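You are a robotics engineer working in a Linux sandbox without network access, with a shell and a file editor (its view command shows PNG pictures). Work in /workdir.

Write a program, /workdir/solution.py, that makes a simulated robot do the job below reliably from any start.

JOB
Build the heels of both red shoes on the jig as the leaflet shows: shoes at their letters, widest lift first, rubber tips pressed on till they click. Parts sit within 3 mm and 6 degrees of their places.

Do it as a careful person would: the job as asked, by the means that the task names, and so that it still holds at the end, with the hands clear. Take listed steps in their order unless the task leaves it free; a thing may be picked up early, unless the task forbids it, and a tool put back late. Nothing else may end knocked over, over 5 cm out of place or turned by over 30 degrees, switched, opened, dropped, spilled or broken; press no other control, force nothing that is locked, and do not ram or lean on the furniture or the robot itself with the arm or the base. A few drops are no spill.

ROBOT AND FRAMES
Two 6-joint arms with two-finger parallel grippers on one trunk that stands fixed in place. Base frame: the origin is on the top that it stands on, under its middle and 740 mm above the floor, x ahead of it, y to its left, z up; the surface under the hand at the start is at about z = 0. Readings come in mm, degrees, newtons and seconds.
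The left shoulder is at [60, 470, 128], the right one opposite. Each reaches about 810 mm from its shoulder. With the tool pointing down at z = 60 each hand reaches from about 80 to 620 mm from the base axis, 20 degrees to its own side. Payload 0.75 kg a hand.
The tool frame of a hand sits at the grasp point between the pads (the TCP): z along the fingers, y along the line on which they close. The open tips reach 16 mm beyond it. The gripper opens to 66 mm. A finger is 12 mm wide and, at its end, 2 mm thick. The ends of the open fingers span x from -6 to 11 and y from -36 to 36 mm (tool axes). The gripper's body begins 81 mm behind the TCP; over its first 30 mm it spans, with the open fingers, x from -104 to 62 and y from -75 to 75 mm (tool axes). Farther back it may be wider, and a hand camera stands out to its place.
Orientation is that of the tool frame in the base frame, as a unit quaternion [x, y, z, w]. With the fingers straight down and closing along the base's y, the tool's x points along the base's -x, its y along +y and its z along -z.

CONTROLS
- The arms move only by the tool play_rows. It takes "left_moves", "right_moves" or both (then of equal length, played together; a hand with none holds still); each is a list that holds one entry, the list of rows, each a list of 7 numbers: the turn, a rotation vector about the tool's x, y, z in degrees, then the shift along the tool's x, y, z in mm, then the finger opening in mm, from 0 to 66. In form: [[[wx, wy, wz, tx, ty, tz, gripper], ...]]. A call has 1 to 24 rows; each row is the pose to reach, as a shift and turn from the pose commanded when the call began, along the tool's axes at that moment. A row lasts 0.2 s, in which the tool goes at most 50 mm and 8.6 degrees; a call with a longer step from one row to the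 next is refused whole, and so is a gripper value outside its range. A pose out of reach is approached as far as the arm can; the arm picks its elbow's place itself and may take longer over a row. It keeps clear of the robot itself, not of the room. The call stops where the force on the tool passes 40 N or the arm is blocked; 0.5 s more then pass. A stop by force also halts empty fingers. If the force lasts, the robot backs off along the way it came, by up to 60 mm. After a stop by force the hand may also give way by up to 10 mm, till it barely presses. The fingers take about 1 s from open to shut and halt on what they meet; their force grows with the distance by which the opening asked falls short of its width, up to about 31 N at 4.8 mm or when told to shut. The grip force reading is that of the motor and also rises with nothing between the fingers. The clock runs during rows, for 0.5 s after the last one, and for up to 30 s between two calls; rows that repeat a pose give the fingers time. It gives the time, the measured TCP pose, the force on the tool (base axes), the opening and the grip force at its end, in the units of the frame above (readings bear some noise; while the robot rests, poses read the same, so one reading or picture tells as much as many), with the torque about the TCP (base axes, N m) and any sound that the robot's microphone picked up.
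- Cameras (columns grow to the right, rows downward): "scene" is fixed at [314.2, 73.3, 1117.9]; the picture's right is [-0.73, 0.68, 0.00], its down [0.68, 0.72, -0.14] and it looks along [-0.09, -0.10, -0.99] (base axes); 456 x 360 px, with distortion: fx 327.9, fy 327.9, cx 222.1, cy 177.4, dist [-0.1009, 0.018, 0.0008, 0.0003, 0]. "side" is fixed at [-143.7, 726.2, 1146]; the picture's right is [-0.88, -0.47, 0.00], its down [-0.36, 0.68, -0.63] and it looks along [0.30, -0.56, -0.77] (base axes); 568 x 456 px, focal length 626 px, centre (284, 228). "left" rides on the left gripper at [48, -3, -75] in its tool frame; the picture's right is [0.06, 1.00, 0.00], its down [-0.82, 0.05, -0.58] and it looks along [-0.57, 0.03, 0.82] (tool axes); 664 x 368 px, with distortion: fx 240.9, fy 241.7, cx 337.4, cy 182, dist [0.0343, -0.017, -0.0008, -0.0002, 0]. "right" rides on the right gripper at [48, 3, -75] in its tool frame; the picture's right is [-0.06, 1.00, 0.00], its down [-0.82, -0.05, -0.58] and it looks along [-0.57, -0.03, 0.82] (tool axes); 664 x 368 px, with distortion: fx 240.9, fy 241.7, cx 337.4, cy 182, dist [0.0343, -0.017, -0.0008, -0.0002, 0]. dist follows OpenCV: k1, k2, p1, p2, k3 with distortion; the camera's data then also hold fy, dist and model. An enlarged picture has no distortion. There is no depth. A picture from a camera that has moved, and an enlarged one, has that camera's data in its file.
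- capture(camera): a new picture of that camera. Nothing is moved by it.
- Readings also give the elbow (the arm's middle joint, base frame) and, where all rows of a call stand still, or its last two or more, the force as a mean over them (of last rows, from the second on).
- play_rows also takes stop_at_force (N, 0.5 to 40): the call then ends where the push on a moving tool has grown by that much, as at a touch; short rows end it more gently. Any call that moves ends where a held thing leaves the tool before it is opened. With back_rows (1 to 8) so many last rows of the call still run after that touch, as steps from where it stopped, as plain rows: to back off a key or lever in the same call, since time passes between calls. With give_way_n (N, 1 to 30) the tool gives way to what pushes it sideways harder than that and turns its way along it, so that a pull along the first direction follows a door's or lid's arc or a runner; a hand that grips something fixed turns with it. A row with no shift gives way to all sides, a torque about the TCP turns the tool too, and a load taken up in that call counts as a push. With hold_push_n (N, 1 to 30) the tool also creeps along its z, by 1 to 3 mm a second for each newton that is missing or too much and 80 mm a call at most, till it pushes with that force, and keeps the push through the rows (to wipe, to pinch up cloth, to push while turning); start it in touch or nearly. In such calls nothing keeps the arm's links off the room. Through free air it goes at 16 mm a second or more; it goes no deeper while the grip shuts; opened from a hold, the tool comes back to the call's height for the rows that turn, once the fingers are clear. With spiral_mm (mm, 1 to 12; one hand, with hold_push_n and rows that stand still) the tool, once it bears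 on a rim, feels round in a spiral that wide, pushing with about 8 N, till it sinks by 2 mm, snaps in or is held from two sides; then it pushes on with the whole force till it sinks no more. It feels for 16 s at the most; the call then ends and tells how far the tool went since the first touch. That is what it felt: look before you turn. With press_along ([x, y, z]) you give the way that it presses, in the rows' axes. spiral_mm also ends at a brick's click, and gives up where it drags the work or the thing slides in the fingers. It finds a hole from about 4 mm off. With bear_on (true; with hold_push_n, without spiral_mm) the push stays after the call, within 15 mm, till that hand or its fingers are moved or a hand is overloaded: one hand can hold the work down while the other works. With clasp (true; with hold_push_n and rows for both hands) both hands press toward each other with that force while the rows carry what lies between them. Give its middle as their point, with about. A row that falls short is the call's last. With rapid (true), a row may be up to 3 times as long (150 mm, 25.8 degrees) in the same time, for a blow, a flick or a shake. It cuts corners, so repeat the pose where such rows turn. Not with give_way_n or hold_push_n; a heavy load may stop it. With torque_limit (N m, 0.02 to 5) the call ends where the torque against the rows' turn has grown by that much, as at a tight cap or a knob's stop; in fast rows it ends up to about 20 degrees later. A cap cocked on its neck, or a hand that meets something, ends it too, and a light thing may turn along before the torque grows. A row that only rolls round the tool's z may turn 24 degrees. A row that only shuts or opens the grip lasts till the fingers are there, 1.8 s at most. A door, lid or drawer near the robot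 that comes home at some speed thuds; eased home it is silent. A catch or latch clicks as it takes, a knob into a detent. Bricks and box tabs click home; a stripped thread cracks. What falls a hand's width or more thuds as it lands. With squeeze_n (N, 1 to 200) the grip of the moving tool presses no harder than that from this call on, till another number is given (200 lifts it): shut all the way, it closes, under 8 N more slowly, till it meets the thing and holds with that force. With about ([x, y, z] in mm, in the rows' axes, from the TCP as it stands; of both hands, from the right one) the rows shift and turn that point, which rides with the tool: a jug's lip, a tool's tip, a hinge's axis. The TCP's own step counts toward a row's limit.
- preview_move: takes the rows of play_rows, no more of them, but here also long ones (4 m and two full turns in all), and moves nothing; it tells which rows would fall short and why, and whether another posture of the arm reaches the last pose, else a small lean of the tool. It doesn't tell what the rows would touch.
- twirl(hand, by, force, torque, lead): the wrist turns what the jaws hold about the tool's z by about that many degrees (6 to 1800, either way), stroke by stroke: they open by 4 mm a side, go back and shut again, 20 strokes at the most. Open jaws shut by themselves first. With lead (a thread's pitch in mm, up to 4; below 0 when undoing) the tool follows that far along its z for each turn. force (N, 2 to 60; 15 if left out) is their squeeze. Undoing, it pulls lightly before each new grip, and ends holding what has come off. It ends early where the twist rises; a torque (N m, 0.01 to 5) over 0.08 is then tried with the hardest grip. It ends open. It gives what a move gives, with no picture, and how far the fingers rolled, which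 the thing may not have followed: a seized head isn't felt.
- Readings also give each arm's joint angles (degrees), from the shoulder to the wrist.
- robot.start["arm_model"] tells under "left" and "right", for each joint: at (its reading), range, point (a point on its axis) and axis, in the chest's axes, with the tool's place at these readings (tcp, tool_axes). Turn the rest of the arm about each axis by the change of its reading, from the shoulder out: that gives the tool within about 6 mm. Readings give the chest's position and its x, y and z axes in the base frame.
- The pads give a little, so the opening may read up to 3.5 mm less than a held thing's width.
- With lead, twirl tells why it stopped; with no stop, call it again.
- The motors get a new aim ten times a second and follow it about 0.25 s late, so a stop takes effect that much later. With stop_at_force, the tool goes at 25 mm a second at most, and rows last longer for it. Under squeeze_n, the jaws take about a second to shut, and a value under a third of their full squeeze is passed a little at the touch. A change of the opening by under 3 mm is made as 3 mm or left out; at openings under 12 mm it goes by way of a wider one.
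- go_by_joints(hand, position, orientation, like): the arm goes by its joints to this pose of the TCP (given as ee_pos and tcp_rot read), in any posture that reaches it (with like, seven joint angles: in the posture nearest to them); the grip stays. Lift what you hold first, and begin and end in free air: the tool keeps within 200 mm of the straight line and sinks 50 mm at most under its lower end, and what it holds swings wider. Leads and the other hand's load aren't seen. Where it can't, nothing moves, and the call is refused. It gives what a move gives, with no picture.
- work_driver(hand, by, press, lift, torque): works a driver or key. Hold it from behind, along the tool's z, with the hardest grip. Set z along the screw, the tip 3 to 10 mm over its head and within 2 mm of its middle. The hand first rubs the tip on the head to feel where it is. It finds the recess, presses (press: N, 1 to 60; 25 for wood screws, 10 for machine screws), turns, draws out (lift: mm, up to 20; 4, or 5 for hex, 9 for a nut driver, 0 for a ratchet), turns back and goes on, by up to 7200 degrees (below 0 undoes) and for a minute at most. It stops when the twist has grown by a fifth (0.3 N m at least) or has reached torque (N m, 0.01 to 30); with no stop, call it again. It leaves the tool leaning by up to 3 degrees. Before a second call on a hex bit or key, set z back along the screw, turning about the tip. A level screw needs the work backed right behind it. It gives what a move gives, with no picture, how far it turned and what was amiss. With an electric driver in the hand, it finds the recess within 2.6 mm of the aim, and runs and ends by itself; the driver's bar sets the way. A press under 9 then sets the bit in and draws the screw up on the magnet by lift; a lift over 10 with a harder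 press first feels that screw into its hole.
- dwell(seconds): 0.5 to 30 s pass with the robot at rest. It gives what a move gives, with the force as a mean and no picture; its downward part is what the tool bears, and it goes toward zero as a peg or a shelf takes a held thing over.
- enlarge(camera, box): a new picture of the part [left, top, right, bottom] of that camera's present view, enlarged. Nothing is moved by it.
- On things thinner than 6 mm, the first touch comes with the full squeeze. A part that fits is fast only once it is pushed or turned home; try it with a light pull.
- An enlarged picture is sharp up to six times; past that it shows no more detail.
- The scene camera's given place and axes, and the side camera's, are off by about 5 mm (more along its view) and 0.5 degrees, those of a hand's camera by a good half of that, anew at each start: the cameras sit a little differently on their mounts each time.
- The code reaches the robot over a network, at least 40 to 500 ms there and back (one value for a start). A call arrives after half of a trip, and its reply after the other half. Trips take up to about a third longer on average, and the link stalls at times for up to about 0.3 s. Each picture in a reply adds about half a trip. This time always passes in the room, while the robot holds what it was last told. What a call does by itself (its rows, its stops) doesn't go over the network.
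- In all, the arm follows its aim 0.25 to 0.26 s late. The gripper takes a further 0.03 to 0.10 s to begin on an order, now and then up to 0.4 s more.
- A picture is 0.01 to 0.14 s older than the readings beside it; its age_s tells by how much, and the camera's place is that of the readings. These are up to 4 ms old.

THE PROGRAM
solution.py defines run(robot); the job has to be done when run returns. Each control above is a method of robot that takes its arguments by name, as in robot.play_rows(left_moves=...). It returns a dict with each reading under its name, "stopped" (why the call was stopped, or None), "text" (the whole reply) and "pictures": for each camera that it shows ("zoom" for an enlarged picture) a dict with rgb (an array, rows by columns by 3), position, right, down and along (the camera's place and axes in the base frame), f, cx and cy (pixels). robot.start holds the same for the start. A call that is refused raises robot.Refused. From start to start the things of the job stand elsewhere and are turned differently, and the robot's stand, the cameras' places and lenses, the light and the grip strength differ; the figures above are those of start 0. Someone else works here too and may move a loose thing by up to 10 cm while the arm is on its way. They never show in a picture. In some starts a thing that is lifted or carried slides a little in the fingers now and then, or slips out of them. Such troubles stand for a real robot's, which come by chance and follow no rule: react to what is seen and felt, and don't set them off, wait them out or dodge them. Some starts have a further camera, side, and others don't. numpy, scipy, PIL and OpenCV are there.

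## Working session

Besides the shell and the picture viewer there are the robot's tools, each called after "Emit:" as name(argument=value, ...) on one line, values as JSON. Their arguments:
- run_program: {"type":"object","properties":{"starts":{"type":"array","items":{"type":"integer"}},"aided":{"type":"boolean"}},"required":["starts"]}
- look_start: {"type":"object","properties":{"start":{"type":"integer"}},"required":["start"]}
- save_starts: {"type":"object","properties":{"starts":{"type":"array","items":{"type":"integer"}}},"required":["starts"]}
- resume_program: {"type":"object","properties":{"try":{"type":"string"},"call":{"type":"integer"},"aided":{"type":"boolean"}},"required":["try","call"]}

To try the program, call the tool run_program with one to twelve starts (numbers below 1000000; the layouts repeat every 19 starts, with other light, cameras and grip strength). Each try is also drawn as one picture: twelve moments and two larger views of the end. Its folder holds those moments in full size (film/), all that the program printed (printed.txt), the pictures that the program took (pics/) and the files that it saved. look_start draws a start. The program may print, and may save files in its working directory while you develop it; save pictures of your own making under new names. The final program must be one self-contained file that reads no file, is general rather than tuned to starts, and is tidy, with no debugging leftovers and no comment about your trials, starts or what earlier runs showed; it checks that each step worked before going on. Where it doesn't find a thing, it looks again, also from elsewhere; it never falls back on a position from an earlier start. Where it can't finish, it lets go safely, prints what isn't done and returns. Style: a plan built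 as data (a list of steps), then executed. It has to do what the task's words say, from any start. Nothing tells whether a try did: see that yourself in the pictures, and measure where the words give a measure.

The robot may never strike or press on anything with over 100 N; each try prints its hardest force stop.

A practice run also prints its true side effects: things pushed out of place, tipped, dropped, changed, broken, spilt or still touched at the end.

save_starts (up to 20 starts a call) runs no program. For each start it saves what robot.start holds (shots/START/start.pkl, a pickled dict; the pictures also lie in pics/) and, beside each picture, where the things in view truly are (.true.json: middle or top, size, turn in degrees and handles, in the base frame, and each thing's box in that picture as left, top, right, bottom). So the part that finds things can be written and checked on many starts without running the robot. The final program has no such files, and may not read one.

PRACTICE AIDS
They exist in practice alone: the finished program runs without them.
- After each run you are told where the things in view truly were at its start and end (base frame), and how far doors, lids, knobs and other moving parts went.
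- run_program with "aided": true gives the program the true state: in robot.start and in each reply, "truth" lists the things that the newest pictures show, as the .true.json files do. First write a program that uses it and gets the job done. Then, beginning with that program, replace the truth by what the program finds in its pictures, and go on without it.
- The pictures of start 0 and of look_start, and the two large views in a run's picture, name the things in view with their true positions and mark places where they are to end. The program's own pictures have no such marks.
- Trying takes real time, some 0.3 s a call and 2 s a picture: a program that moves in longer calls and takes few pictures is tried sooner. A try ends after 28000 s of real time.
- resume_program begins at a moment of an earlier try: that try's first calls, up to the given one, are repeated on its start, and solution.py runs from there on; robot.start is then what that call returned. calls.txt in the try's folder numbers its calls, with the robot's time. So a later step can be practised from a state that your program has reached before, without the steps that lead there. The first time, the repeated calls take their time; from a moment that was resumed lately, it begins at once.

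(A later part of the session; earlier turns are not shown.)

View /workdir/tmp/b.png

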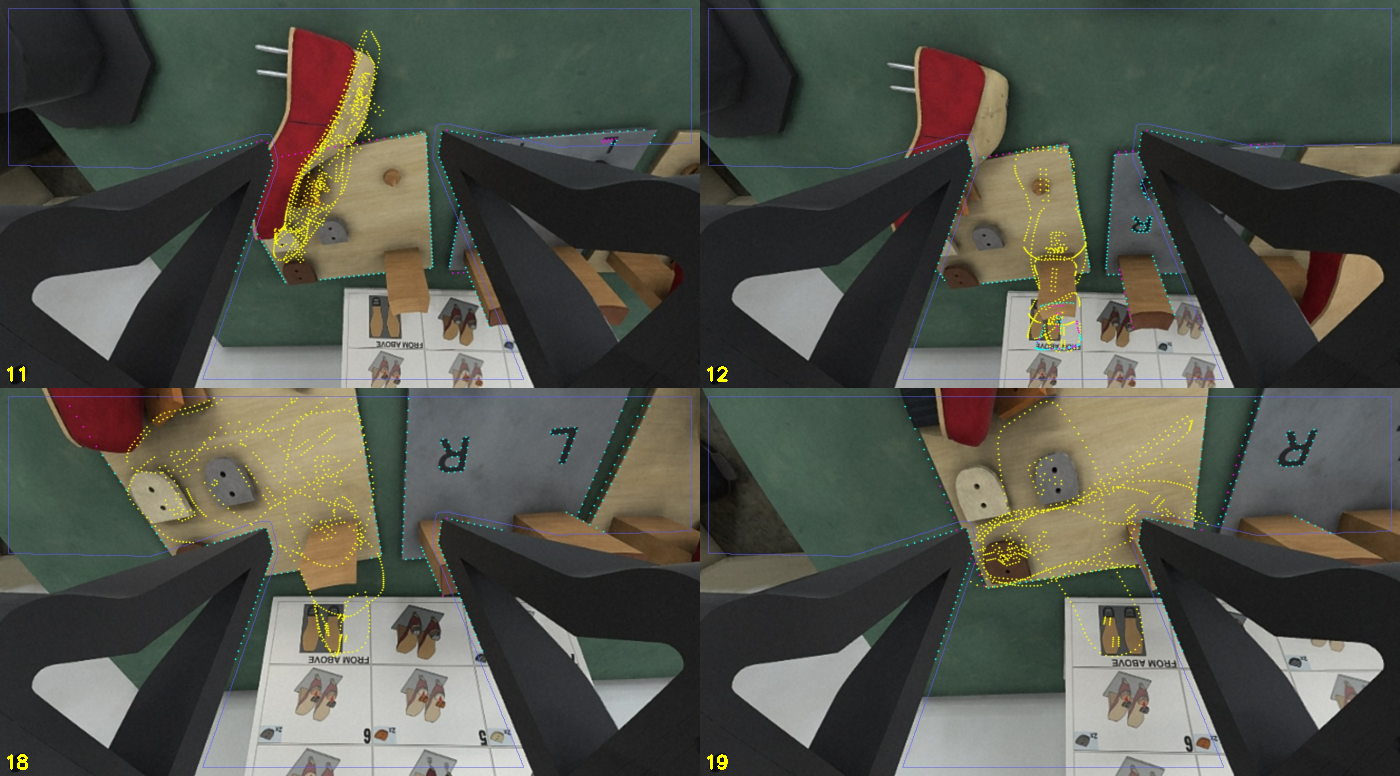

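```bash
cd /workdir && ls && wc -l src/*.py && cat mk.py && cat dbg.py
```

```text
__pycache__
ba0.py
ba1.py
dbg.py
dev.py
e1.py
ed.py
ex1.py
ex2.py
fitfing.py
fitrest.py
fitsole.py
geo.py
lay.py
main.py
mk.py
mont.py
off.py
pics
runs
sh.sh
shots
solution.py
src
st.sh
start0
t1.py
t10.py
t11.py
t12.py
t13.py
t14.py
t15.py
t16.py
t17.py
t18.py
t2.py
t20.py
t21.py
t22.py
t23.py
t24.py
t25.py
t26.py
t27.py
t28.py
t29.py
t3.py
t30.py
t31.py
t32.py
t33.py
t34.py
t35.py
t36.py
t37.py
t37b.py
t38.py
t38b.py
t39.py
t4.py
t40.py
t41.py
t42.py
t43.py
t44.py
t45.py
t46.py
t47.py
t48.py
t49.py
t5.py
t50.py
t51.py
t52.py
t6.py
t7.py
t8.py
t9.py
tmp
tp.py
tr.sh
v.py
view.py
z.py
  133 src/a_geometry.py
  235 src/b_shapes.py
  113 src/c_belief.py
  271 src/d_vision.py
  233 src/e_arm.py
  641 src/f_job.py
 1626 total
import glob,sys
s=''.join(open(f).read() for f in sorted(glob.glob('/workdir/src/*.py'))).rstrip('\n')+'\n'
open('/workdir/main.py','w').write(s)
if len(sys.argv)>1 and sys.argv[1]=='final': open('/workdir/solution.py','w').write(s)
elif len(sys.argv)>1: open('/workdir/solution.py','w').write(s+'\n\n'+open('/workdir/dbg.py').read()+'\n'+' '.join(sys.argv[2:])+'\n')
# ================= development appendix
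import pickle as _pk, time as _time, traceback as _tb
np.set_printoptions(precision=1, suppress=True, linewidth=200)
_D = dict(log=[], n=-1, img=None, job=None, out=None, t0=_time.process_time(), draw=True, stop=None, dir='.')
def _say(*a):
    print(*a, file=_D['out'], flush=True)
def _p(T):
    return '%s ypr%s' % (T[:3, 3], Rotation.from_matrix(T[:3, :3]).as_euler('ZYX', degrees=True))
class _Rec:
    def __init__(s, r):
        s._r = r; s.start = r.start; s.Refused = r.Refused
    def __getattr__(s, k):
        def f(**kw):
            r = getattr(s._r, k)(**kw); _D['log'].append((k, kw, r)); return r
        return f
def _flush():
    if _D['img'] is not None and _D['draw']: cv2.imwrite(_D['dir'] + '/v%03d.jpg' % _D['n'], _D['img'][:, :, ::-1], [1, 88])
    _D['img'] = None
def _wrap(cls, name):
    def deco(g):
        f = getattr(cls, name); setattr(cls, name, lambda *a, **k: g(f, *a, **k))
    return deco
@_wrap(Arm, 'photograph')
def _(f, s):
    _flush(); p = f(s); _D['n'] += 1; p.n = _D['n']
    raw = _D['log'][-1][2]['pictures'][s.side]['rgb']
    im = cv2.resize(raw, None, fx=2, fy=2, interpolation=cv2.INTER_CUBIC)
    for c in cv2.findContours(cv2.resize(p.free, None, fx=2, fy=2), cv2.RETR_LIST, cv2.CHAIN_APPROX_SIMPLE)[0]: cv2.polylines(im, [c], True, (90, 90, 255), 1)
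    _D['img'] = im; _say('PIC', _D['n'], s.side, 'call', len(_D['log']), 'tool', _p(s.pose @ pose(pitch=180)), 'cpu %.0f' % (_time.process_time() - _D['t0'])); return p
def _draw(s, fit, ok):
    shown = s.visible(fit.pose)
    if not len(shown): return
    pts, px, nn, _ = s.picture.edges(s.shape, fit.pose, shown); off, con = s.picture.nearest_edges(px, nn, s.shape.painted[shown], 1.5, s.picture.tint(s.shape, fit.pose))
    good = (abs(off) < .7 + .25 * 241 / pts[:, 2]) & (con > s.picture.faint)
    if ok: _D.setdefault('res', []).append((s.thing.name, s.picture.n, fit.pose, shown, off, con))
    for u, g in zip(px, good): cv2.circle(_D['img'], tuple(np.int32((u * 2 + .5) * 16)), 18, ((0, 255, 255) if g else (255, 0, 255)) if ok else (255, 255, 0), -1, cv2.LINE_AA, 4)
@_wrap(Sighting, 'attempt')
def _(f, s, rnd, wanted):
    fit = f(s, rnd, wanted); s.wanted = wanted
    if fit is None:
        if wanted: _say('   ', s.thing.name, 'no fit')
    elif not credible(fit):
        _say('    -', s.thing.name, 'n%d sup%.2f sur%.0f col%.2f' % (fit.count, fit.support, fit.surprise, fit.colour))
        if s.thing.found or s.thing.name[-4:] in ('shoe', 'oard', 'jig'): _draw(s, fit, False)
    return fit
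@_wrap(Sighting, 'accept')
def _(f, s, fit):
    old = s.thing.value; f(s, fit); _draw(s, fit, True); t = s.thing
    if getattr(s, 'wanted', True) and 'fingers' not in t.name or fit.surprise > 15 or fit.support < .7:
        v = t.value if not isinstance(t.parent, Arm) else pose(pitch=180) @ t.value
        _say('    +', t.name, 'n%d sup%.2f sur%.0f col%.2f' % (fit.count, fit.support, fit.surprise, fit.colour) + ' WIDE%.0f' % s.leeway[1] * bool(s.leeway[1] > 1), 'in', getattr(t.parent, 'name', 'hand' if t.parent else 'room'), _p(v), 'sd', np.sqrt(np.diag(t.belief.cov)[t.at]))
@_wrap(Arm, 'play')
def _(f, s, aims):
  try: return f(s, aims)
  finally:
    y = s.reply
    _say('  play', s.side, len(aims), 't%.0f' % y['clock'], _p(s.pose @ pose(pitch=180)), 'trail', s.reading[:3, 3] - s.aim[:3, 3], 'F', s.force, 'w', s.width, y['stopped'] or '', *[f'{k}={v}' for k, v in y.items() if 'sound' in k or 'hear' in k])
def _tell(name):
    @_wrap(Job, name)
    def _(f, s, *a, **k):
        r = f(s, *a, **k); _say(' ==', name, r); return r
_tell('hunt')
@_wrap(Setback, '__init__')
def _(f, s, t):
    f(s, t); _say('SETBACK', t, 'call', len(_D['log'])); _D.setdefault('sb', []).append(t[:70])
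@_wrap(Job, 'choose_grasp')
def _(f, s, *a):
    r = f(s, *a); _say(' == grasp', _p(r @ pose(pitch=180))); return r
@_wrap(Arm, 'advance')
def _(f, s, goal, *a, **k):
    r = f(s, goal, *a, **k); _say(' == advance %.1f' % r, 'miss', (s.pose - goal)[:3, 3]); return r
def _named(j):
    N = {t.name: t for t in j.things}
    for d, a in j.arms.items(): N.update({d + ' ' + k: getattr(a, k) for k in ('stand', 'bias', 'flex', 'camera', 'fingers')}); N[d] = a
    return N
def _snap(j):
    I = {id(v): k for k, v in _named(j).items()}; ix = lambda o: None if o is None else I[id(o)]; B = j.belief.blocks
    return dict(cov=j.belief.cov.astype(np.float32), names=[ix(b) for b in B], blocks=[(b.value.copy(), ix(getattr(b, 'parent', None)), getattr(b, 'found', None)) for b in B],
                arms={d: (a.angles.copy(), a.reading.copy(), a.remainder.copy(), a.width, ix(a.load)) for d, a in j.arms.items()})
def _restore(j, S):
    N = _named(j); N[None] = None; names = S.get('names')
    if not names:
        LR = ('left', 'right'); names = [d + ' ' + k for d in LR for k in ('stand', 'bias', 'flex', 'camera', 'fingers')] + ['jig'] + [d + ' ' + k for k in ('board', 'shoe') for d in LR] + [d + ' ' + k for d in LR for k in PARTS]
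        N.update({i: N[k] for i, k in enumerate(names + list(LR))}); S = dict(S, arms=dict(zip(LR, S['arms'])))
    at = np.concatenate([np.arange(N[k].at.start, N[k].at.stop) for k in names]); j.belief.cov = np.eye(len(j.belief.cov)); j.belief.cov[np.ix_(at, at)] = S['cov']
    for k, (v, p, f) in zip(names, S['blocks']):
        b = N[k]; b.value = v.copy()
        if isinstance(b, Frame): b.parent = N[p]
        if f is not None: b.found = f
    for d, (q, r, m, w, l) in S['arms'].items(): a = N[d]; a.angles, a.reading, a.remainder, a.width, a.load = q, r, m, w, N[l]
@_wrap(Job, 'look')
def _(f, s, arm, *w, **k):
    a = _snap(s); n = _D['n'] + 1
    try: return f(s, arm, *w, **k)
    finally: _D.setdefault('snaps', {})[n] = (arm.side, [t.name for t in w], a, _snap(s))
@_wrap(Scene, '__init__')
def _(f, s, r):
    f(s, r); _D['job'] = s
def _step(st):
    def g(*a):
        if _D['stop'] and _D['stop'] in st.text: raise KeyboardInterrupt
        _say('STEP', st.text, 'call', len(_D['log'])); return st.action(*a)
    return st._replace(action=g)
PLAN = [_step(s) for s in PLAN]
_run = run
def run(robot):
    _D['out'] = open(_D['dir'] + '/trace.txt', 'w')
    try: _run(_Rec(robot))
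    except KeyboardInterrupt: pass
    except Exception: _say(_tb.format_exc()); print(_tb.format_exc()[-600:])
    _flush()
    for a in _D['job'].arms.values(): _say(a.side, 'bias', a.bias.value, 'mount', log(inv(a.lens) @ a.camera.value), 'fingers', log(a.fingers.value), 'stand', log(a.stand.value), 'lag', a.lag, 'slack', a.slack)
    if _D['dir'] == '.': _pk.dump(dict(start=robot.start, log=_D['log'], res=_D.get('res'), snaps=_D.get('snaps')), open('rec.pkl', 'wb'))
_D['drops'] = {}; _D['rows'] = 0
def _drop_test(names, lo=3, hi=36):
    "opens the fingers once while each of these things is carried"
    rnd = np.random.default_rng()
    _D['drops'] = {n: int(rnd.integers(lo, hi)) for n in names}
    @_wrap(Arm, 'play')
    def _(f, s, aims):
        if not s.load: _D['rows'] = 0
        k = _D['drops'].get(s.load.name if s.load else None)
        if k is None or _D['rows'] + len(aims) <= k:
            _D['rows'] += len(aims) * bool(s.load); return f(s, aims)
        k -= _D['rows']; thing = s.load; del _D['drops'][thing.name]
        if k: f(s, aims[:k])
        s.load = None; s.grip = min(s.width + 12, OPEN); f(s, aims[k:k + 1] * 3); s.load = thing; s.grip = 0
        _say('DROP', thing.name, 'from', _p(thing.pose), 'call', len(_D['log'])); f(s, [s.aim])

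def _lay_test(sides, way):
    "lets these shoes topple once; way 1 = outer side up"
    rnd = np.random.default_rng(); left = list(sides)
    @_wrap(Job, 'take_shoe')
    def _(f, s, side):
        f(s, side)
        if side not in left: return
        left.remove(side); arm, shoe, sign = s.arms[side], s.shoes[side], SIDES[side]
        for k in range(3000):
            w = way or rnd.choice([1, -1])
            G = pose(rnd.uniform(120, 380), s.jig.pose[1, 3] + sign * rnd.uniform(40, 260), 78, rnd.uniform(-180, 180), 8, 38 * sign * w) @ inv(SHOE_MIDDLE); T = G @ inv(shoe.value)
            P = placed(G, np.r_[shoe.shape.points[::4], [(0, 0, -80), (30, 0, -80), (80, 0, -50)]]); gap = P[:, 2].min() - 8
            for t in s.things:
                if t.found and t is not shoe:
                    own = placed(inv(t.pose), P); gap = min(gap, np.min([(own @ pl[:, :3].T + pl[:, 3]).max(axis=1) for pl in t.shape.solids]))
            if gap > 3 and norm(P[:, :2], axis=1).min() > 110 and s.room_for(arm, T, UP, shoe) > 0 and abs(arm.angles_for(T)[5]) < 150: break
        s.travel(arm, raised(T, 60), None, 20); arm.move(T, pace=15); arm.let_go(); arm.set_grip(OPEN); arm.move(backed(arm.pose, 60), pace=20)
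        _say('DROP', shoe.name, 'from', _p(G), k, 'call', len(_D['log'])); shoe.found = False; s.tried.clear(); raise Setback('test')
```

```bash
cd /workdir && cat src/f_job.py
```

```text
# ---------------------------------------------------------------- keeping track of the things

TRAVEL_HEIGHT = 200.0
# How far a held thing is sought between two pictures, and how far others may be nudged.
SLIDES = [SLIDE * size for size in (0.08, 1, 3)]
NUDGE, FLAT_NUDGE = spread(5, 7, 6, 6), spread(0, 3, 6, 0)
# Roll, pitch and height of the middle with which a shoe may stand, lean or lie.
SHOE_ATTITUDES = [(0, 0, 90), (0, 0, 70), (0, 25, 50), (25, 25, 45), (-25, 25, 45), (30, 0, 60), (-30, 0, 60),
                  (68, 4, 36), (-68, 4, 36), (180, 0, 50)]


class Scene:
    """The things of the job, and the ways in which the arms look for them."""

    def __init__(self, robot):
        self.belief, self.random = Belief(), np.random.default_rng(1)
        self.arms = {side: Arm(robot, side, self.belief) for side in SIDES}
        self.things, self.hand, self.picture = [], hand_points(), None
        self.jig = self.new_thing("jig", jig_shape(), nudge=FLAT_NUDGE)
        self.boards = {side: self.new_thing(f"{side} board", board_shape(side), nudge=FLAT_NUDGE) for side in SIDES}
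        self.shoes, self.parts = {}, {}
        for side, sign in SIDES.items():
            shoe = self.shoes[side] = self.new_thing(f"{side} shoe", shoe_shape(side))
            shoe.middle, shoe.place = SHOE_MIDDLE, (self.jig, pose(*np.multiply(SEAT_ON_JIG, [1, sign, 1])))
            for layer, name in enumerate(PARTS):
                part = self.parts[side, name] = self.new_thing(f"{side} {name}", part_shape(name), landmark=False)
                part.place = shoe, pose(z=layer * LAYER)

    def new_thing(self, name, shape, landmark=True, nudge=NUDGE):
        self.things.append(self.belief.add(Thing(name, shape, None, landmark, nudge), np.ones(6)))
        return self.things[-1]

    def stand_of(self, side):
        return self.boards[side], pose(*np.multiply(SEAT_ON_BOARD, [1, SIDES[side], 1]))

    # ------------------------------------------------------------ getting about

    def clearance(self, tool, held=None):
        """How much room the open gripper has to spare at this pose; held is the thing that it grips."""
        points = placed(tool, self.hand)
        table, leaflet, trunk = points[:, 2], 0.9 * (490 - points[:, 0]) + 0.45 * points[:, 2], norm(points[:, :2], axis=1)
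        room = np.min([table, leaflet, trunk - 65], axis=0)
        for thing in self.things:
            if thing.found and not isinstance(thing.parent, Arm):
                own = placed(inv(thing.pose), points)
                gap = np.min([(own @ planes[:, :3].T + planes[:, 3]).max(axis=1) for planes in thing.shape.solids], 0)
                room = np.minimum(room, gap + 99 * (thing is held) * (self.hand[:, 2] > -45))
        return (room - np.minimum(0.12 * (FINGER_REACH - self.hand[:, 2]), 8)).min()

    def travel(self, arm, goal, away=None, pace=36.0):
        """Goes to the goal, by way of the travel height if it is not close by; precisely if away is given."""
        here, via = arm.pose, []
        across, _, turn = offset(here, goal)
        if across > 45 or turn > 25:
            height = TRAVEL_HEIGHT + 60 * (turn > 25 and arm.load in self.shoes.values())
            via = [raised(end, height - end[2, 3]) for end in (here, goal) if end[2, 3] < height - 5]
        if away is None:
            arm.move(*via, goal, pace=pace)
        else:
            arm.approach(goal, away, via, pace)

    def park(self, side):
        self.travel(self.arms[side], hand_pose(290, 330 * SIDES[side], 240))

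    # ------------------------------------------------------------ looking

    def look(self, arm, *wanted):
        """Takes a picture and updates the held thing, the landmarks and the wanted things; gives those seen."""
        self.picture = arm.photograph()
        if not arm.load and arm.width > OPEN - 1:
            self.see(arm.fingers)
        seen = [arm.load] if arm.load and self.see(arm.load, SLIDES) else []
        for thing in self.things:
            if thing is not arm.load and (thing in wanted or thing.found and thing.landmark):
                if self.see(thing, [STILL, thing.nudge] if thing in wanted else None):
                    seen.append(thing)
        return seen

    def see(self, thing, leeways=None):
        """Fits a thing to the last picture; with leeways it is sought farther and farther off till it fits well."""
        best, support = None, 0
        for widened, leeway in enumerate(leeways or [STILL]):
            sighting = Sighting(self.picture, thing, self.things, leeway)
            fit = sighting.attempt(self.random, bool(leeways))
            if credible(fit) and (fit.colour > 0 if leeways else fit.support > 0.6 + 3 / fit.count):
                if not widened or fit.support > max(support + 0.07, 0.68):
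                    best, support = (sighting, fit), fit.support
            if support > 0.85:
                break
        if best:
            Sighting.accept(*best)
        return bool(best)

    def require(self, arm, *wanted):
        seen = self.look(arm, *wanted)
        for thing in wanted:
            if thing not in seen:
                thing.found = thing is arm.load
                raise Setback(f"the {thing.name} is not where it was")

    def spots(self, side, pitch, height, rivals, distance):
        """Poses on a grid over this side of the table, in view and away from the rivals that were found."""
        spots = np.mgrid[40:510:pitch, -100:560:pitch, height:height + 1].reshape(3, -1).T * [1, SIDES[side], 1]
        spots = spots + self.jig.pose[:3, 3] * [0, 1, 0]
        for rival in rivals:
            if rival.found:
                spots = spots[norm(spots - (rival.pose @ rival.middle)[:3, 3], axis=1) > distance]
        frames = np.tile(np.eye(4), (len(spots), 1, 1))
        frames[:, :3, 3] = spots
        return frames

    def best_scored(self, score, thing, frames, count):
        seen = inv(self.picture.camera.pose) @ frames
        scores = np.concatenate([score(thing.shape, some) for some in np.array_split(seen, 1 + len(seen) // 3000)])
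        return frames[np.argsort(-scores)[:min(count, np.count_nonzero(scores > 0.03))]]

    def hunt_part(self, side, part, tipped=6.0):
        """Searches the last picture for a part on the table, the board, the jig or its shoe, tipped by so much."""
        frames, shoe = list(self.spots(side, 6, 12, self.parts.values(), 25)), self.shoes[side]
        if shoe.found:
            slope = np.gradient(SOLE[:, 3], SOLE[:, 0])
            frames += [shoe.pose @ pose(x, y, np.interp(x, SOLE[:, 0], SOLE[:, 3]),
                                        pitch=-np.interp(x, SOLE[:, 0], slope) / DEG)
                       for x in range(30, 200, 6) for y in range(-30, 31, 6)]
            frames += [shoe.pose @ pose(x, y, z, roll=roll) for x in range(-24, 25, 6) for y in range(-18, 19, 6)
                       for z, roll in ((part.place[1][2, 3], 0), (PIN_HEIGHT, 0), (30, 27), (30, -27))]
        frames = self.best_scored(self.picture.blob_score, part, np.array(frames), 600)
        frames = np.concatenate([frames @ pose(yaw=yaw) for yaw in range(0, 360, 24)])
        return self.hunt(part, frames, 3.5, spread(tipped, 10, 4, 6), 30)

    def hunt_shoe(self, side, shoe):
        """Searches the last picture for a shoe that may stand, lean or lie anywhere on this side."""
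        picture, frames = self.picture, []
        leather = cv2.blur(np.maximum(picture.colour("red"), 0.6 * picture.colour("tan")) * picture.free, (15, 15))
        for roll, pitch, height in SHOE_ATTITUDES:
            spots = self.spots(side, 12, height, self.shoes.values(), 40)
            likely = leather[picture.cells(picture.project((inv(picture.camera.pose) @ spots)[:, :3, 3]))]
            spots = spots[np.argsort(-likely)[:min(300, np.count_nonzero(likely > 0.15))]]
            frames += [spots @ pose(0, 0, 0, yaw, pitch, roll) @ inv(SHOE_MIDDLE) for yaw in range(0, 360, 15)]
        frames = self.best_scored(picture.colour_score, shoe, np.concatenate(frames), 3000)
        return self.hunt(shoe, frames, 6, spread(9, 7, 7, 10), 70)

    def hunt(self, thing, frames, slack, deviations, least_edges):
        """Tries the most promising of these poses in the last picture, and takes the best fit."""
        if not len(frames):
            return False
        picture, trials, last = self.picture, [], thing.pose
        scores = picture.score(thing.shape, inv(picture.camera.pose) @ frames, slack, picture.free)
        frames = frames[np.argsort(-scores)]
        while len(frames) and len(trials) < 6:
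            seed = frames[0]
            frames = frames[(norm(((frames - seed) @ thing.middle)[:, :3, 3], axis=1) > 4 * slack)
                            | ((frames[:, :3, :3] * seed[:3, :3]).sum(axis=(1, 2)) < 2.3)]
            thing.suppose(seed, deviations)
            trials.append((Sighting(picture, thing, self.things).attempt(self.random, True), seed))
        trials = [(fit, seed) for fit, seed in trials if credible(fit) and fit.count > least_edges
                  and fit.support > 0.6 and fit.colour > 0.05 and fit.surprise < 18]
        if trials:
            fit, seed = max(trials, key=lambda trial: merit(trial[0]))
            thing.suppose(seed, deviations)
            Sighting(picture, thing, self.things).accept(fit)
        else:
            thing.suppose(last, deviations)
        return thing.found

    def locate(self, side, thing):
        """Looks for a thing whose place is not known: first where it was last, then from other places."""
        arm, sign = self.arms[side], SIDES[side]
        x, y, _ = (thing.pose @ thing.middle)[:3, 3]
        views = [(x - 95, y, 0), (x - 130, y - 70 * sign, 0), (x - 40, y + 70 * sign, 0)]
        views += [(x, sign * y, lean) for x, lean in ((200, 0), (330, 0), (330, -25)) for y in (60, 200, 350)]
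        for x, y, lean in views:
            if thing.found:
                return
            self.travel(arm, hand_pose(np.clip(x, 110, 380), sign * np.clip(sign * y, 0, 450), 230, lean))
            self.look(arm)
            if (self.hunt_shoe if thing.landmark else self.hunt_part)(side, thing):
                self.confirm(side, thing)
        if not thing.found:
            raise Setback(f"the {thing.name} was not found")

    def confirm(self, side, thing):
        """Takes a second look, from another side, at a thing that a hunt has found."""
        arm, sign = self.arms[side], SIDES[side]
        x, y, _ = (thing.pose @ thing.middle)[:3, 3]
        x, y = np.clip(x - 65, 100, 400), sign * np.clip(sign * y + 35, 0, 480)
        self.travel(arm, hand_pose(x, y, TRAVEL_HEIGHT, yaw=-28 * sign))
        thing.loosen(spread(1, 1, 3, 3))
        thing.found = thing in self.look(arm, thing)

    def locate_plate(self, side, plate, guess):
        """Looks for the jig or a board; unless it is known already, it is sought all around this guess."""
        arm, sign = self.arms[side], SIDES[side]
        for back, out in ((100, 0), (70, 80), (130, -50), (40, -30), (160, 60)):
            x, y = guess[0, 3] - back, sign * guess[1, 3] + out
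            self.travel(arm, hand_pose(np.clip(x, 150, 380), sign * np.clip(y, 50, 450), 230, lean=3))
            if not plate.found:
                plate.suppose(guess, np.array([0.1, 0.1, 6, 30, 50, 0.5]))
            if plate in self.look(arm, plate):
                return
        plate.found = False
        raise Setback(f"the {plate.name} was not found")

    def regain(self, side, plate):
        """Finds the jig or a board anew after it has been moved."""
        plate.found = False
        self.locate_plate(side, plate, pose(*plate.pose[:2, 3], yaw=heading(plate.pose)))

    def survey(self, side):
        arm, sign, board, shoe = self.arms[side], SIDES[side], self.boards[side], self.shoes[side]
        self.locate_plate(side, self.jig, pose(330, 20))
        self.locate_plate(side, board, self.jig.pose @ pose(20, sign * 280))
        stand = board.pose @ self.stand_of(side)[1]
        self.travel(arm, levelled(stand) @ hand_pose(5, sign * 25, 130))
        shoe.suppose(stand, spread(3, 5, 12, 4))
        self.look(arm, shoe)
        self.travel(arm, levelled(board.pose) @ hand_pose(-75, sign * 55, 190))
        self.look(arm, board)
        for part in (self.parts[side, name] for name in PARTS):
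            if not part.found:
                part.suppose(board.pose @ pose(0, sign * 50), STILL)
                self.hunt_part(side, part, tipped=1.5)
        arm.gauge_friction()


# ---------------------------------------------------------------- the job

# The pull that draws a shoe off its peg.
SHOE_WEIGHT = 6.0
SPINDLE_DEPTH = 24.0
# A held shoe meets the spindle best this far ahead and outward of its seat.
SPINDLE_AIM = (1.3, 1.0)
# How a thing may shift as the fingers close on it, in the tool's axes.
SETTLING = np.array([1.5, 1.0, 2.0, 0.6, 1.5, 0.7])
# How far ahead of the middle between its holes a part is gripped.
PINCH_X = 6.85
# How high a tip perches on the pins before it is pressed, and how far off their middle it may be.
PERCH, TIP_LEEWAY = 2.4, 1.9
PRESS_POINT = hand_pose(4.0, 0, TREAD + FINGER_REACH)
PRESS_FORCES = range(13, 35, 3)
# The least clearance accepted; it is counted beyond a margin of up to 8 mm.
TIGHTEST = -6.0
# The middle of a shoe that lies on the free table behind the left board.
LANDING = (100.0, 215.0, 28.0)
# The point of a shoe that rests on the post of its stand.
TOE = (168.0, 0.0, 6.0)


def waist_grasps(side):
    """Tool poses that take a shoe by its waist from the side of the sole, each with its awkwardness."""
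    return [(abs(roll) / 8 + abs(lean - 12) / 12 + about / 60,
             pose(58, -3.6 * SIDES[side], 2 + 0.35 * abs(roll), roll=roll) @ hand_pose(0, 0, 0, lean) @ pose(yaw=about))
            for roll in range(-24, 25, 6) for lean in range(-36, 49, 12) for about in (0, 180)]


def instep_grasps(side, up):
    """Tool poses that take a shoe by sole and instep; up is the sign of its y axis that points upward."""
    instep = pose(85.5, -3.0 * SIDES[side], -6, pitch=-31)
    return [(roll / 12 + abs(lean) / 12 + about / 180,
             instep @ pose(z=0.2 * roll, roll=up * (roll - 90)) @ hand_pose(0, 0, 6, lean) @ pose(yaw=about))
            for roll in (0, 6, 12, 18) for lean in range(-24, 25, 12) for about in (0, 180)]


def pinch(height, lean, x=PINCH_X):
    """The tool's pose with the fingertips this high on a part, and their middle at x."""
    corner = FINGERTIP[int(lean >= 0)]
    return hand_pose(x + np.mean(FINGERTIP) - corner, 0, height - abs(lean) / 25, lean) @ pose(-corner, 0, -FINGER_REACH)


def loose_grasps(easy_lean):
    """Tool poses that take a part lying loose, across or lengthwise, each with its awkwardness."""
    return [(abs(lean - easy_lean) / 15 + abs(aside) / 4 + abs(about) / 45,
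             pose(-1.6 if about % 180 else PINCH_X, yaw=about) @ pinch(0.7, lean, aside))
            for lean in (-20, 0, 20, 35, 46) for aside in (-7, 0, 7) for about in (0, 90, -90, 180)]
< truncated lines 275-308 >
...     def crowding(tool, away):
            return 0.6 * max(0, 2 - self.room_for(arm, tool, away, thing))

        least, best = np.inf, None
        for awkward, grasp in sorted(grasps, key=lambda choice: choice[0]):
            tool = thing.pose @ grasp
            awkward += sum(4 / (1 + (norm(log(inv(tool) @ earlier)) / 8) ** 2) for earlier in self.tried)
            if awkward < least:
                awkward += crowding(tool, -tool[:3, 2])
            if awkward < least:
                awkward += min(crowding(place @ grasp, UP) for place in places)
            if awkward < least:
                least, best = awkward, grasp
        if best is None:
            thing.found = False
            raise Setback(f"the {thing.name} lies where the hand cannot take it")
        self.tried.append(thing.pose @ best)
        return best

    def pick(self, arm, thing, grasp, standoff, widest=OPEN):
        """Takes a thing at the tool pose grasp(), coming along the fingers."""
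        def goal(distance):
            return backed(grasp(), distance) @ inv(arm.fingers.value)

        away = -grasp()[:3, 2]
        arm.grip = OPEN
        self.travel(arm, goal(standoff + 35), away)
        thing.loosen(spread(0.3, 1, 2, 1))
        self.require(arm, thing)
        self.line_up(arm, lambda: goal(standoff), [thing], away, across=1.5, turn=2.5)
        if arm.advance(goal(0), away, extra=4) > 5:
            thing.found = False
            raise Setback(f"the fingers do not get around the {thing.name}")
        self.look(arm, thing)
        thing.hand_to(arm)
        arm.load, self.sources[arm.side] = thing, arm.pose
        arm.set_grip(0)
        thing.loosen(SETTLING)
        self.boards[arm.side].loosen(spread(0, 0.5, 1.5, 0))
        if arm.width > widest:
            arm.let_go()
            arm.set_grip(OPEN)
            raise Setback(f"the fingers closed on more than the {thing.name}")

    def set_down(self, arm, place, hover, rest, pace, leeway):
        """Threads the held thing on from hover above its place, and lets it go at rest() above it."""
        thing, (base, own) = arm.load, place

        def goal(height):
            return raised(base.pose @ own, height) @ inv(thing.value)

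        def verify(height):
            self.require(arm, thing)
            across, above, _ = misfit(thing, place)
            if across > leeway or above > height + 5:
                arm.rise(max(hover - above, 0) + 10)
                raise Setback(f"the {thing.name} did not go on")

        wanted = [thing] if thing.landmark else [thing, base]
        self.travel(arm, goal(hover + 15), UP, pace)
        self.require(arm, *wanted)
        self.line_up(arm, lambda: goal(hover), wanted, pace=pace)
        threaded = max(hover - 15, rest())
        arm.advance(goal(threaded), extra=2)
        verify(threaded)
        if threaded > rest() + 1:
            arm.advance(goal(rest()), extra=6)
            if thing.landmark:
                verify(rest() + 3)
        arm.let_go(base)
        arm.set_grip(OPEN)
        arm.rise(hover + 30 - max(rest(), 0))

    # ------------------------------------------------------------ the shoes

    def shoe_place(self, side):
        """Where the shoe can go as it is held: the jig, or else its stand to be taken anew."""
        arm, shoe = self.arms[side], self.shoes[side]
        rooms = [self.room_for(arm, base.pose @ own @ inv(shoe.value), UP, shoe)
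                 for base, own in (shoe.place, self.stand_of(side))]
        return self.stand_of(side) if rooms[0] < min(-2, rooms[1]) else shoe.place

    def landing(self, side, up):
        """Where a shoe that is held by sole and instep goes, so that its waist can be reached.

        With its inner side up it is laid on the free table; with the other, it is stood beside its peg.
        """
        sign = SIDES[side]
        if up != sign:
            return pose(*np.multiply(LANDING, [1, sign, 1]), -120 * sign, 4, -68 * sign) @ inv(SHOE_MIDDLE)
        board, stand = self.stand_of(side)
        return board.pose @ stand @ pose(*TOE, yaw=-12 * sign, pitch=-3) @ inv(pose(*TOE))

    def take_shoe(self, side):
        """Takes a shoe by its waist or, if it lies on its side among other things, by sole and instep."""
        arm, shoe = self.arms[side], self.shoes[side]
        up = np.sign(shoe.pose[2, 1])
        landing = self.landing(side, up)
        if tilt(shoe.pose) > 48 and (up == SIDES[side] or norm(((shoe.pose - landing) @ SHOE_MIDDLE)[:3, 3]) > 70):
            grasp = self.choose_grasp(arm, shoe, instep_grasps(side, up), [landing])
            self.pick(arm, shoe, lambda: shoe.pose @ grasp, 50)
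        else:
            seats = [base.pose @ own for base, own in (shoe.place, self.stand_of(side))]
            grasp = self.choose_grasp(arm, shoe, waist_grasps(side), seats)
            self.pick(arm, shoe, lambda: shoe.pose @ grasp, 32)
        arm.rise(70, SHOE_WEIGHT)
        self.boards[side].loosen(spread(0, 1.5, 4, 0))
        self.belief.loosen(arm.flex, FLEX)

    def lay_out(self, side):
        arm, shoe = self.arms[side], self.shoes[side]
        landing = self.landing(side, -np.sign(shoe.value[2, 1]))
        self.travel(arm, raised(landing, 35) @ inv(shoe.value), UP, 20)
        self.look(arm)
        arm.advance(landing @ inv(shoe.value), extra=3)
        arm.let_go()
        arm.set_grip(OPEN)
        arm.move(backed(arm.pose, 70))
        shoe.found = False

    def on_jig(self, side):
        across, above, turn = misfit(self.shoes[side])
        return self.shoes[side].found and across < 4 and abs(above) < 3.5 and turn < 2.5

    def mount_shoe(self, side):
        arm, shoe = self.arms[side], self.shoes[side]
        if not arm.load:
            self.locate(side, shoe)
            if self.on_jig(side):
                return
            self.take_shoe(side)
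        if abs(shoe.value[1, 1]) < 0.6:
            self.lay_out(side)
            raise Setback(f"the {shoe.name} has yet to be taken by its waist")
        self.require(arm, shoe)
        base, own = self.shoe_place(side)
        self.travel(arm, base.pose @ own @ pose(-95, 110 * SIDES[side], 60) @ inv(shoe.value), UP, 20)
        if base not in self.look(arm, base):
            self.regain(side, base)
            raise Setback(f"the {base.name} was not where it had been")
        arm.move(raised(base.pose @ own, 55) @ inv(shoe.value), pace=20)
        aim = own @ pose(*np.multiply(SPINDLE_AIM, [1, SIDES[side]]))
        self.set_down(arm, (base, aim), SPINDLE_DEPTH + 7, lambda: -1, 20, 6)
        shoe.suppose(own, spread(1.5, 1.5, 1.5, 1.5), base)

    def check_shoe(self, side):
        """Looks at the shoe from above and, if that leaves doubt, from the side."""
        arm, shoe = self.arms[side], self.shoes[side]
        for aside in (20, 70):
            self.travel(arm, levelled(shoe.pose) @ hand_pose(-15, aside * SIDES[side], 85, lean=5))
            shoe.found = shoe in self.look(arm, shoe)
            if self.on_jig(side):
                return
        raise Setback(f"the {shoe.name} does not sit on the jig")

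    # ------------------------------------------------------------ the lifts and tips

    def on_pins(self, side, name):
        part = self.parts[side, name]
        across, above, turn = misfit(part)
        widest, highest = (TIP_LEEWAY, PERCH + 2.7) if name == TIP else (2.5, 6)
        return part.found and across < widest and -4 < above < highest and turn < 10

    def easy_lean(self, side):
        """The fingers lean where that spares the arm a stretch over the heel."""
        over_heel = self.shoes[side].pose @ hand_pose(10, 0, 50)
        return 20 * (self.arms[side].angles_for(over_heel)[2] < LEAST_BEND)

    def take_part(self, side, name):
        """Takes a part from its block, off the pins, or from wherever else it has come to lie."""
        arm, part, lean = self.arms[side], self.parts[side, name], self.easy_lean(side)
        seat, widest = self.shoes[side].pose @ part.place[1], OPEN
        if abs(part.pose[2, 3] - BLOCK_HEIGHT) < 3.5 and tilt(part.pose) < 4 and abs(heading(part.pose)) < 25:
            grasp = pinch(0 if name == TIP else -2.5, lean)
        elif norm((part.pose - seat)[:3, 3]) < 40:
            grasp, widest = pinch(2.5, lean), 2 * PARTS[name][2] + 1.9
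        else:
            grasp = self.choose_grasp(arm, part, loose_grasps(lean), [seat])
        self.pick(arm, part, lambda: (levelled(part.pose) if tilt(part.pose) < 4 else part.pose) @ grasp, 17, widest)
        arm.rise(35)

    def add_part(self, side, name):
        arm, shoe, part = self.arms[side], self.shoes[side], self.parts[side, name]
        seat = part.place[1]
        if not arm.load:
            self.locate(side, part)
            if self.on_pins(side, name) and part not in self.refused:
                return
            self.refused.discard(part)
            self.take_part(side, name)
        self.require(arm, part)

        def rest():
            """The height at which the fingertips still clear the layer below."""
            tips = np.array([(x, sign * arm.width / 2, FINGER_REACH) for x in FINGERTIP for sign in (1, -1)])
            return max(name == TIP, -placed(inv(part.value), tips)[:, 2].min()) + 0.5

        self.set_down(arm, part.place, PIN_HEIGHT + 5 - seat[2, 3], rest, 36, TIP_LEEWAY if name == TIP else 3.5)
        if name == TIP:
            part.suppose(raised(seat, PERCH), spread(1.5, 1.5, 0.8, 0.8), shoe)
        else:
            part.suppose(seat, spread(0.4, 1, 0.4, 0.4), shoe)

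    def check_part(self, side, name):
        """Looks at the heel from above and, if that leaves doubt, from the side."""
        arm, shoe, part = self.arms[side], self.shoes[side], self.parts[side, name]
        for aside in (0, 45):
            view = shoe.pose @ part.place[1] @ pose(y=aside * SIDES[side]) @ pinch(38, self.easy_lean(side))
            if norm((arm.pose - view)[:3, 3]) > 30:
                self.travel(arm, view)
            self.require(arm, shoe)
            part.found = self.see(part, [STILL, NUDGE])
            if self.on_pins(side, name):
                return
        raise Setback(f"the {part.name} does not sit on the pins")

    def press_tip(self, side):
        arm, shoe, tip = self.arms[side], self.shoes[side], self.parts[side, TIP]

        def goal(height):
            return shoe.pose @ pose(z=misfit(tip)[1] + height) @ tip.place[1] @ PRESS_POINT @ inv(arm.fingers.value)

        def clicked():
            return "snap" in arm.sounds or "click" in arm.sounds

        if tip in self.clicked and self.on_pins(side, TIP):
            return
        self.clicked.discard(tip)
        if tip in self.refused or not self.on_pins(side, TIP):
            self.add_part(side, TIP)
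            self.check_part(side, TIP)
        arm.set_grip(0)
        self.line_up(arm, lambda: goal(6), [])
        arm.sounds = ""
        self.refused.add(tip)
        try:
            arm.advance(goal(-1.5))
            arm.push(PRESS_FORCES, lambda: clicked() or arm.force[2] > 31)
        finally:
            if clicked():
                self.clicked.add(tip)
                self.refused.discard(tip)
            shoe.loosen(spread(1, 1, 0.5, 0.3))
            tip.suppose(raised(tip.place[1], PERCH * (not clicked())), spread(1, 1, 0.6, 1), shoe)
        arm.rise(40)
        arm.set_grip(OPEN)

    def check_tip(self, side):
        tip = self.parts[side, TIP]
        self.check_part(side, TIP)
        if tip not in self.clicked:
            raise Setback(f"the {tip.name} has not clicked home")

    # ------------------------------------------------------------ after a setback

    def back_off(self, side):
        """Frees the hand, and trusts the arm's calibration a little less."""
        arm = self.arms[side]
        self.belief.loosen(arm.flex, FLEX)
        if not arm.load:
            if arm.pose[2, 3] < TRAVEL_HEIGHT - 20:
                arm.move(backed(arm.pose, 35))
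            arm.set_grip(OPEN)

    def put_back(self, side):
        """Puts what the hand holds back where it was taken."""
        arm = self.arms[side]
        self.travel(arm, raised(self.sources[side], 40), UP, 20)
        arm.advance(self.sources[side])
        arm.let_go().found = False
        arm.set_grip(OPEN)

    def recover(self, side):
        """Gets ready for another attempt; a shoe that has gone out of sight may have moved with the jig."""
        arm, shoe = self.arms[side], self.shoes[side]
        if arm.load and not any(arm.load in self.look(arm) for _ in range(2)):
            self.put_back(side)
        self.back_off(side)
        if shoe.parent is self.jig and not shoe.found:
            self.regain(side, self.jig)
            self.look(arm, shoe)

    def give_up(self, side):
        if self.arms[side].load:
            self.put_back(side)
        self.back_off(side)
        self.park(side)


Step = namedtuple("Step", "text action check subject")

PLAN = ([Step(f"clear the {side} hand", Job.park, None, (side,)) for side in SIDES]
        + [Step(f"find the things on the {side}", Job.survey, None, (side,)) for side in reversed(SIDES)]
        + [Step(f"set the {side} shoe on the jig", Job.mount_shoe, Job.check_shoe, (side,)) for side in SIDES]
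        + [Step(f"put the {name} on the {side} shoe", Job.add_part, Job.check_part, (side, name))
           for name in PARTS if name != TIP for side in SIDES]
        + [step for side in SIDES for step in (
            Step(f"put the {TIP} on the {side} shoe", Job.add_part, Job.check_part, (side, TIP)),
            Step(f"press the {side} tip home", Job.press_tip, Job.check_tip, (side,)))]
        + [Step(f"make sure of the {side} shoe", Job.mount_shoe, Job.check_shoe, (side,)) for side in reversed(SIDES)]
        + [Step(f"clear the {side} hand", Job.park, None, (side,)) for side in SIDES])
ATTEMPTS = 10


def carry_out(job, step):
    """Works at a step till its check passes; gives None, or what kept it from being done."""
    side, trouble = step.subject[0], None
    for _ in range(ATTEMPTS):
        try:
            if trouble:
                job.recover(side)
            for other, arm in job.arms.items():
                if other != side and abs(arm.pose[1, 3]) < 250:
                    job.park(other)
            step.action(job, *step.subject)
            if step.check:
                step.check(job, *step.subject)
            return None
        except Setback as setback:
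            trouble = setback
    return trouble


def run(robot):
    job = Job(robot)
    for number, step in enumerate(PLAN):
        trouble = carry_out(job, step)
        if trouble:
            print("Stopped:", trouble)
            print("Not done:", "; ".join(later.text for later in PLAN[number:] if later.check))
            for side in SIDES:
                carry_out(job, Step("let go", Job.give_up, None, (side,)))
            return
    print("Both heels are built.")
```

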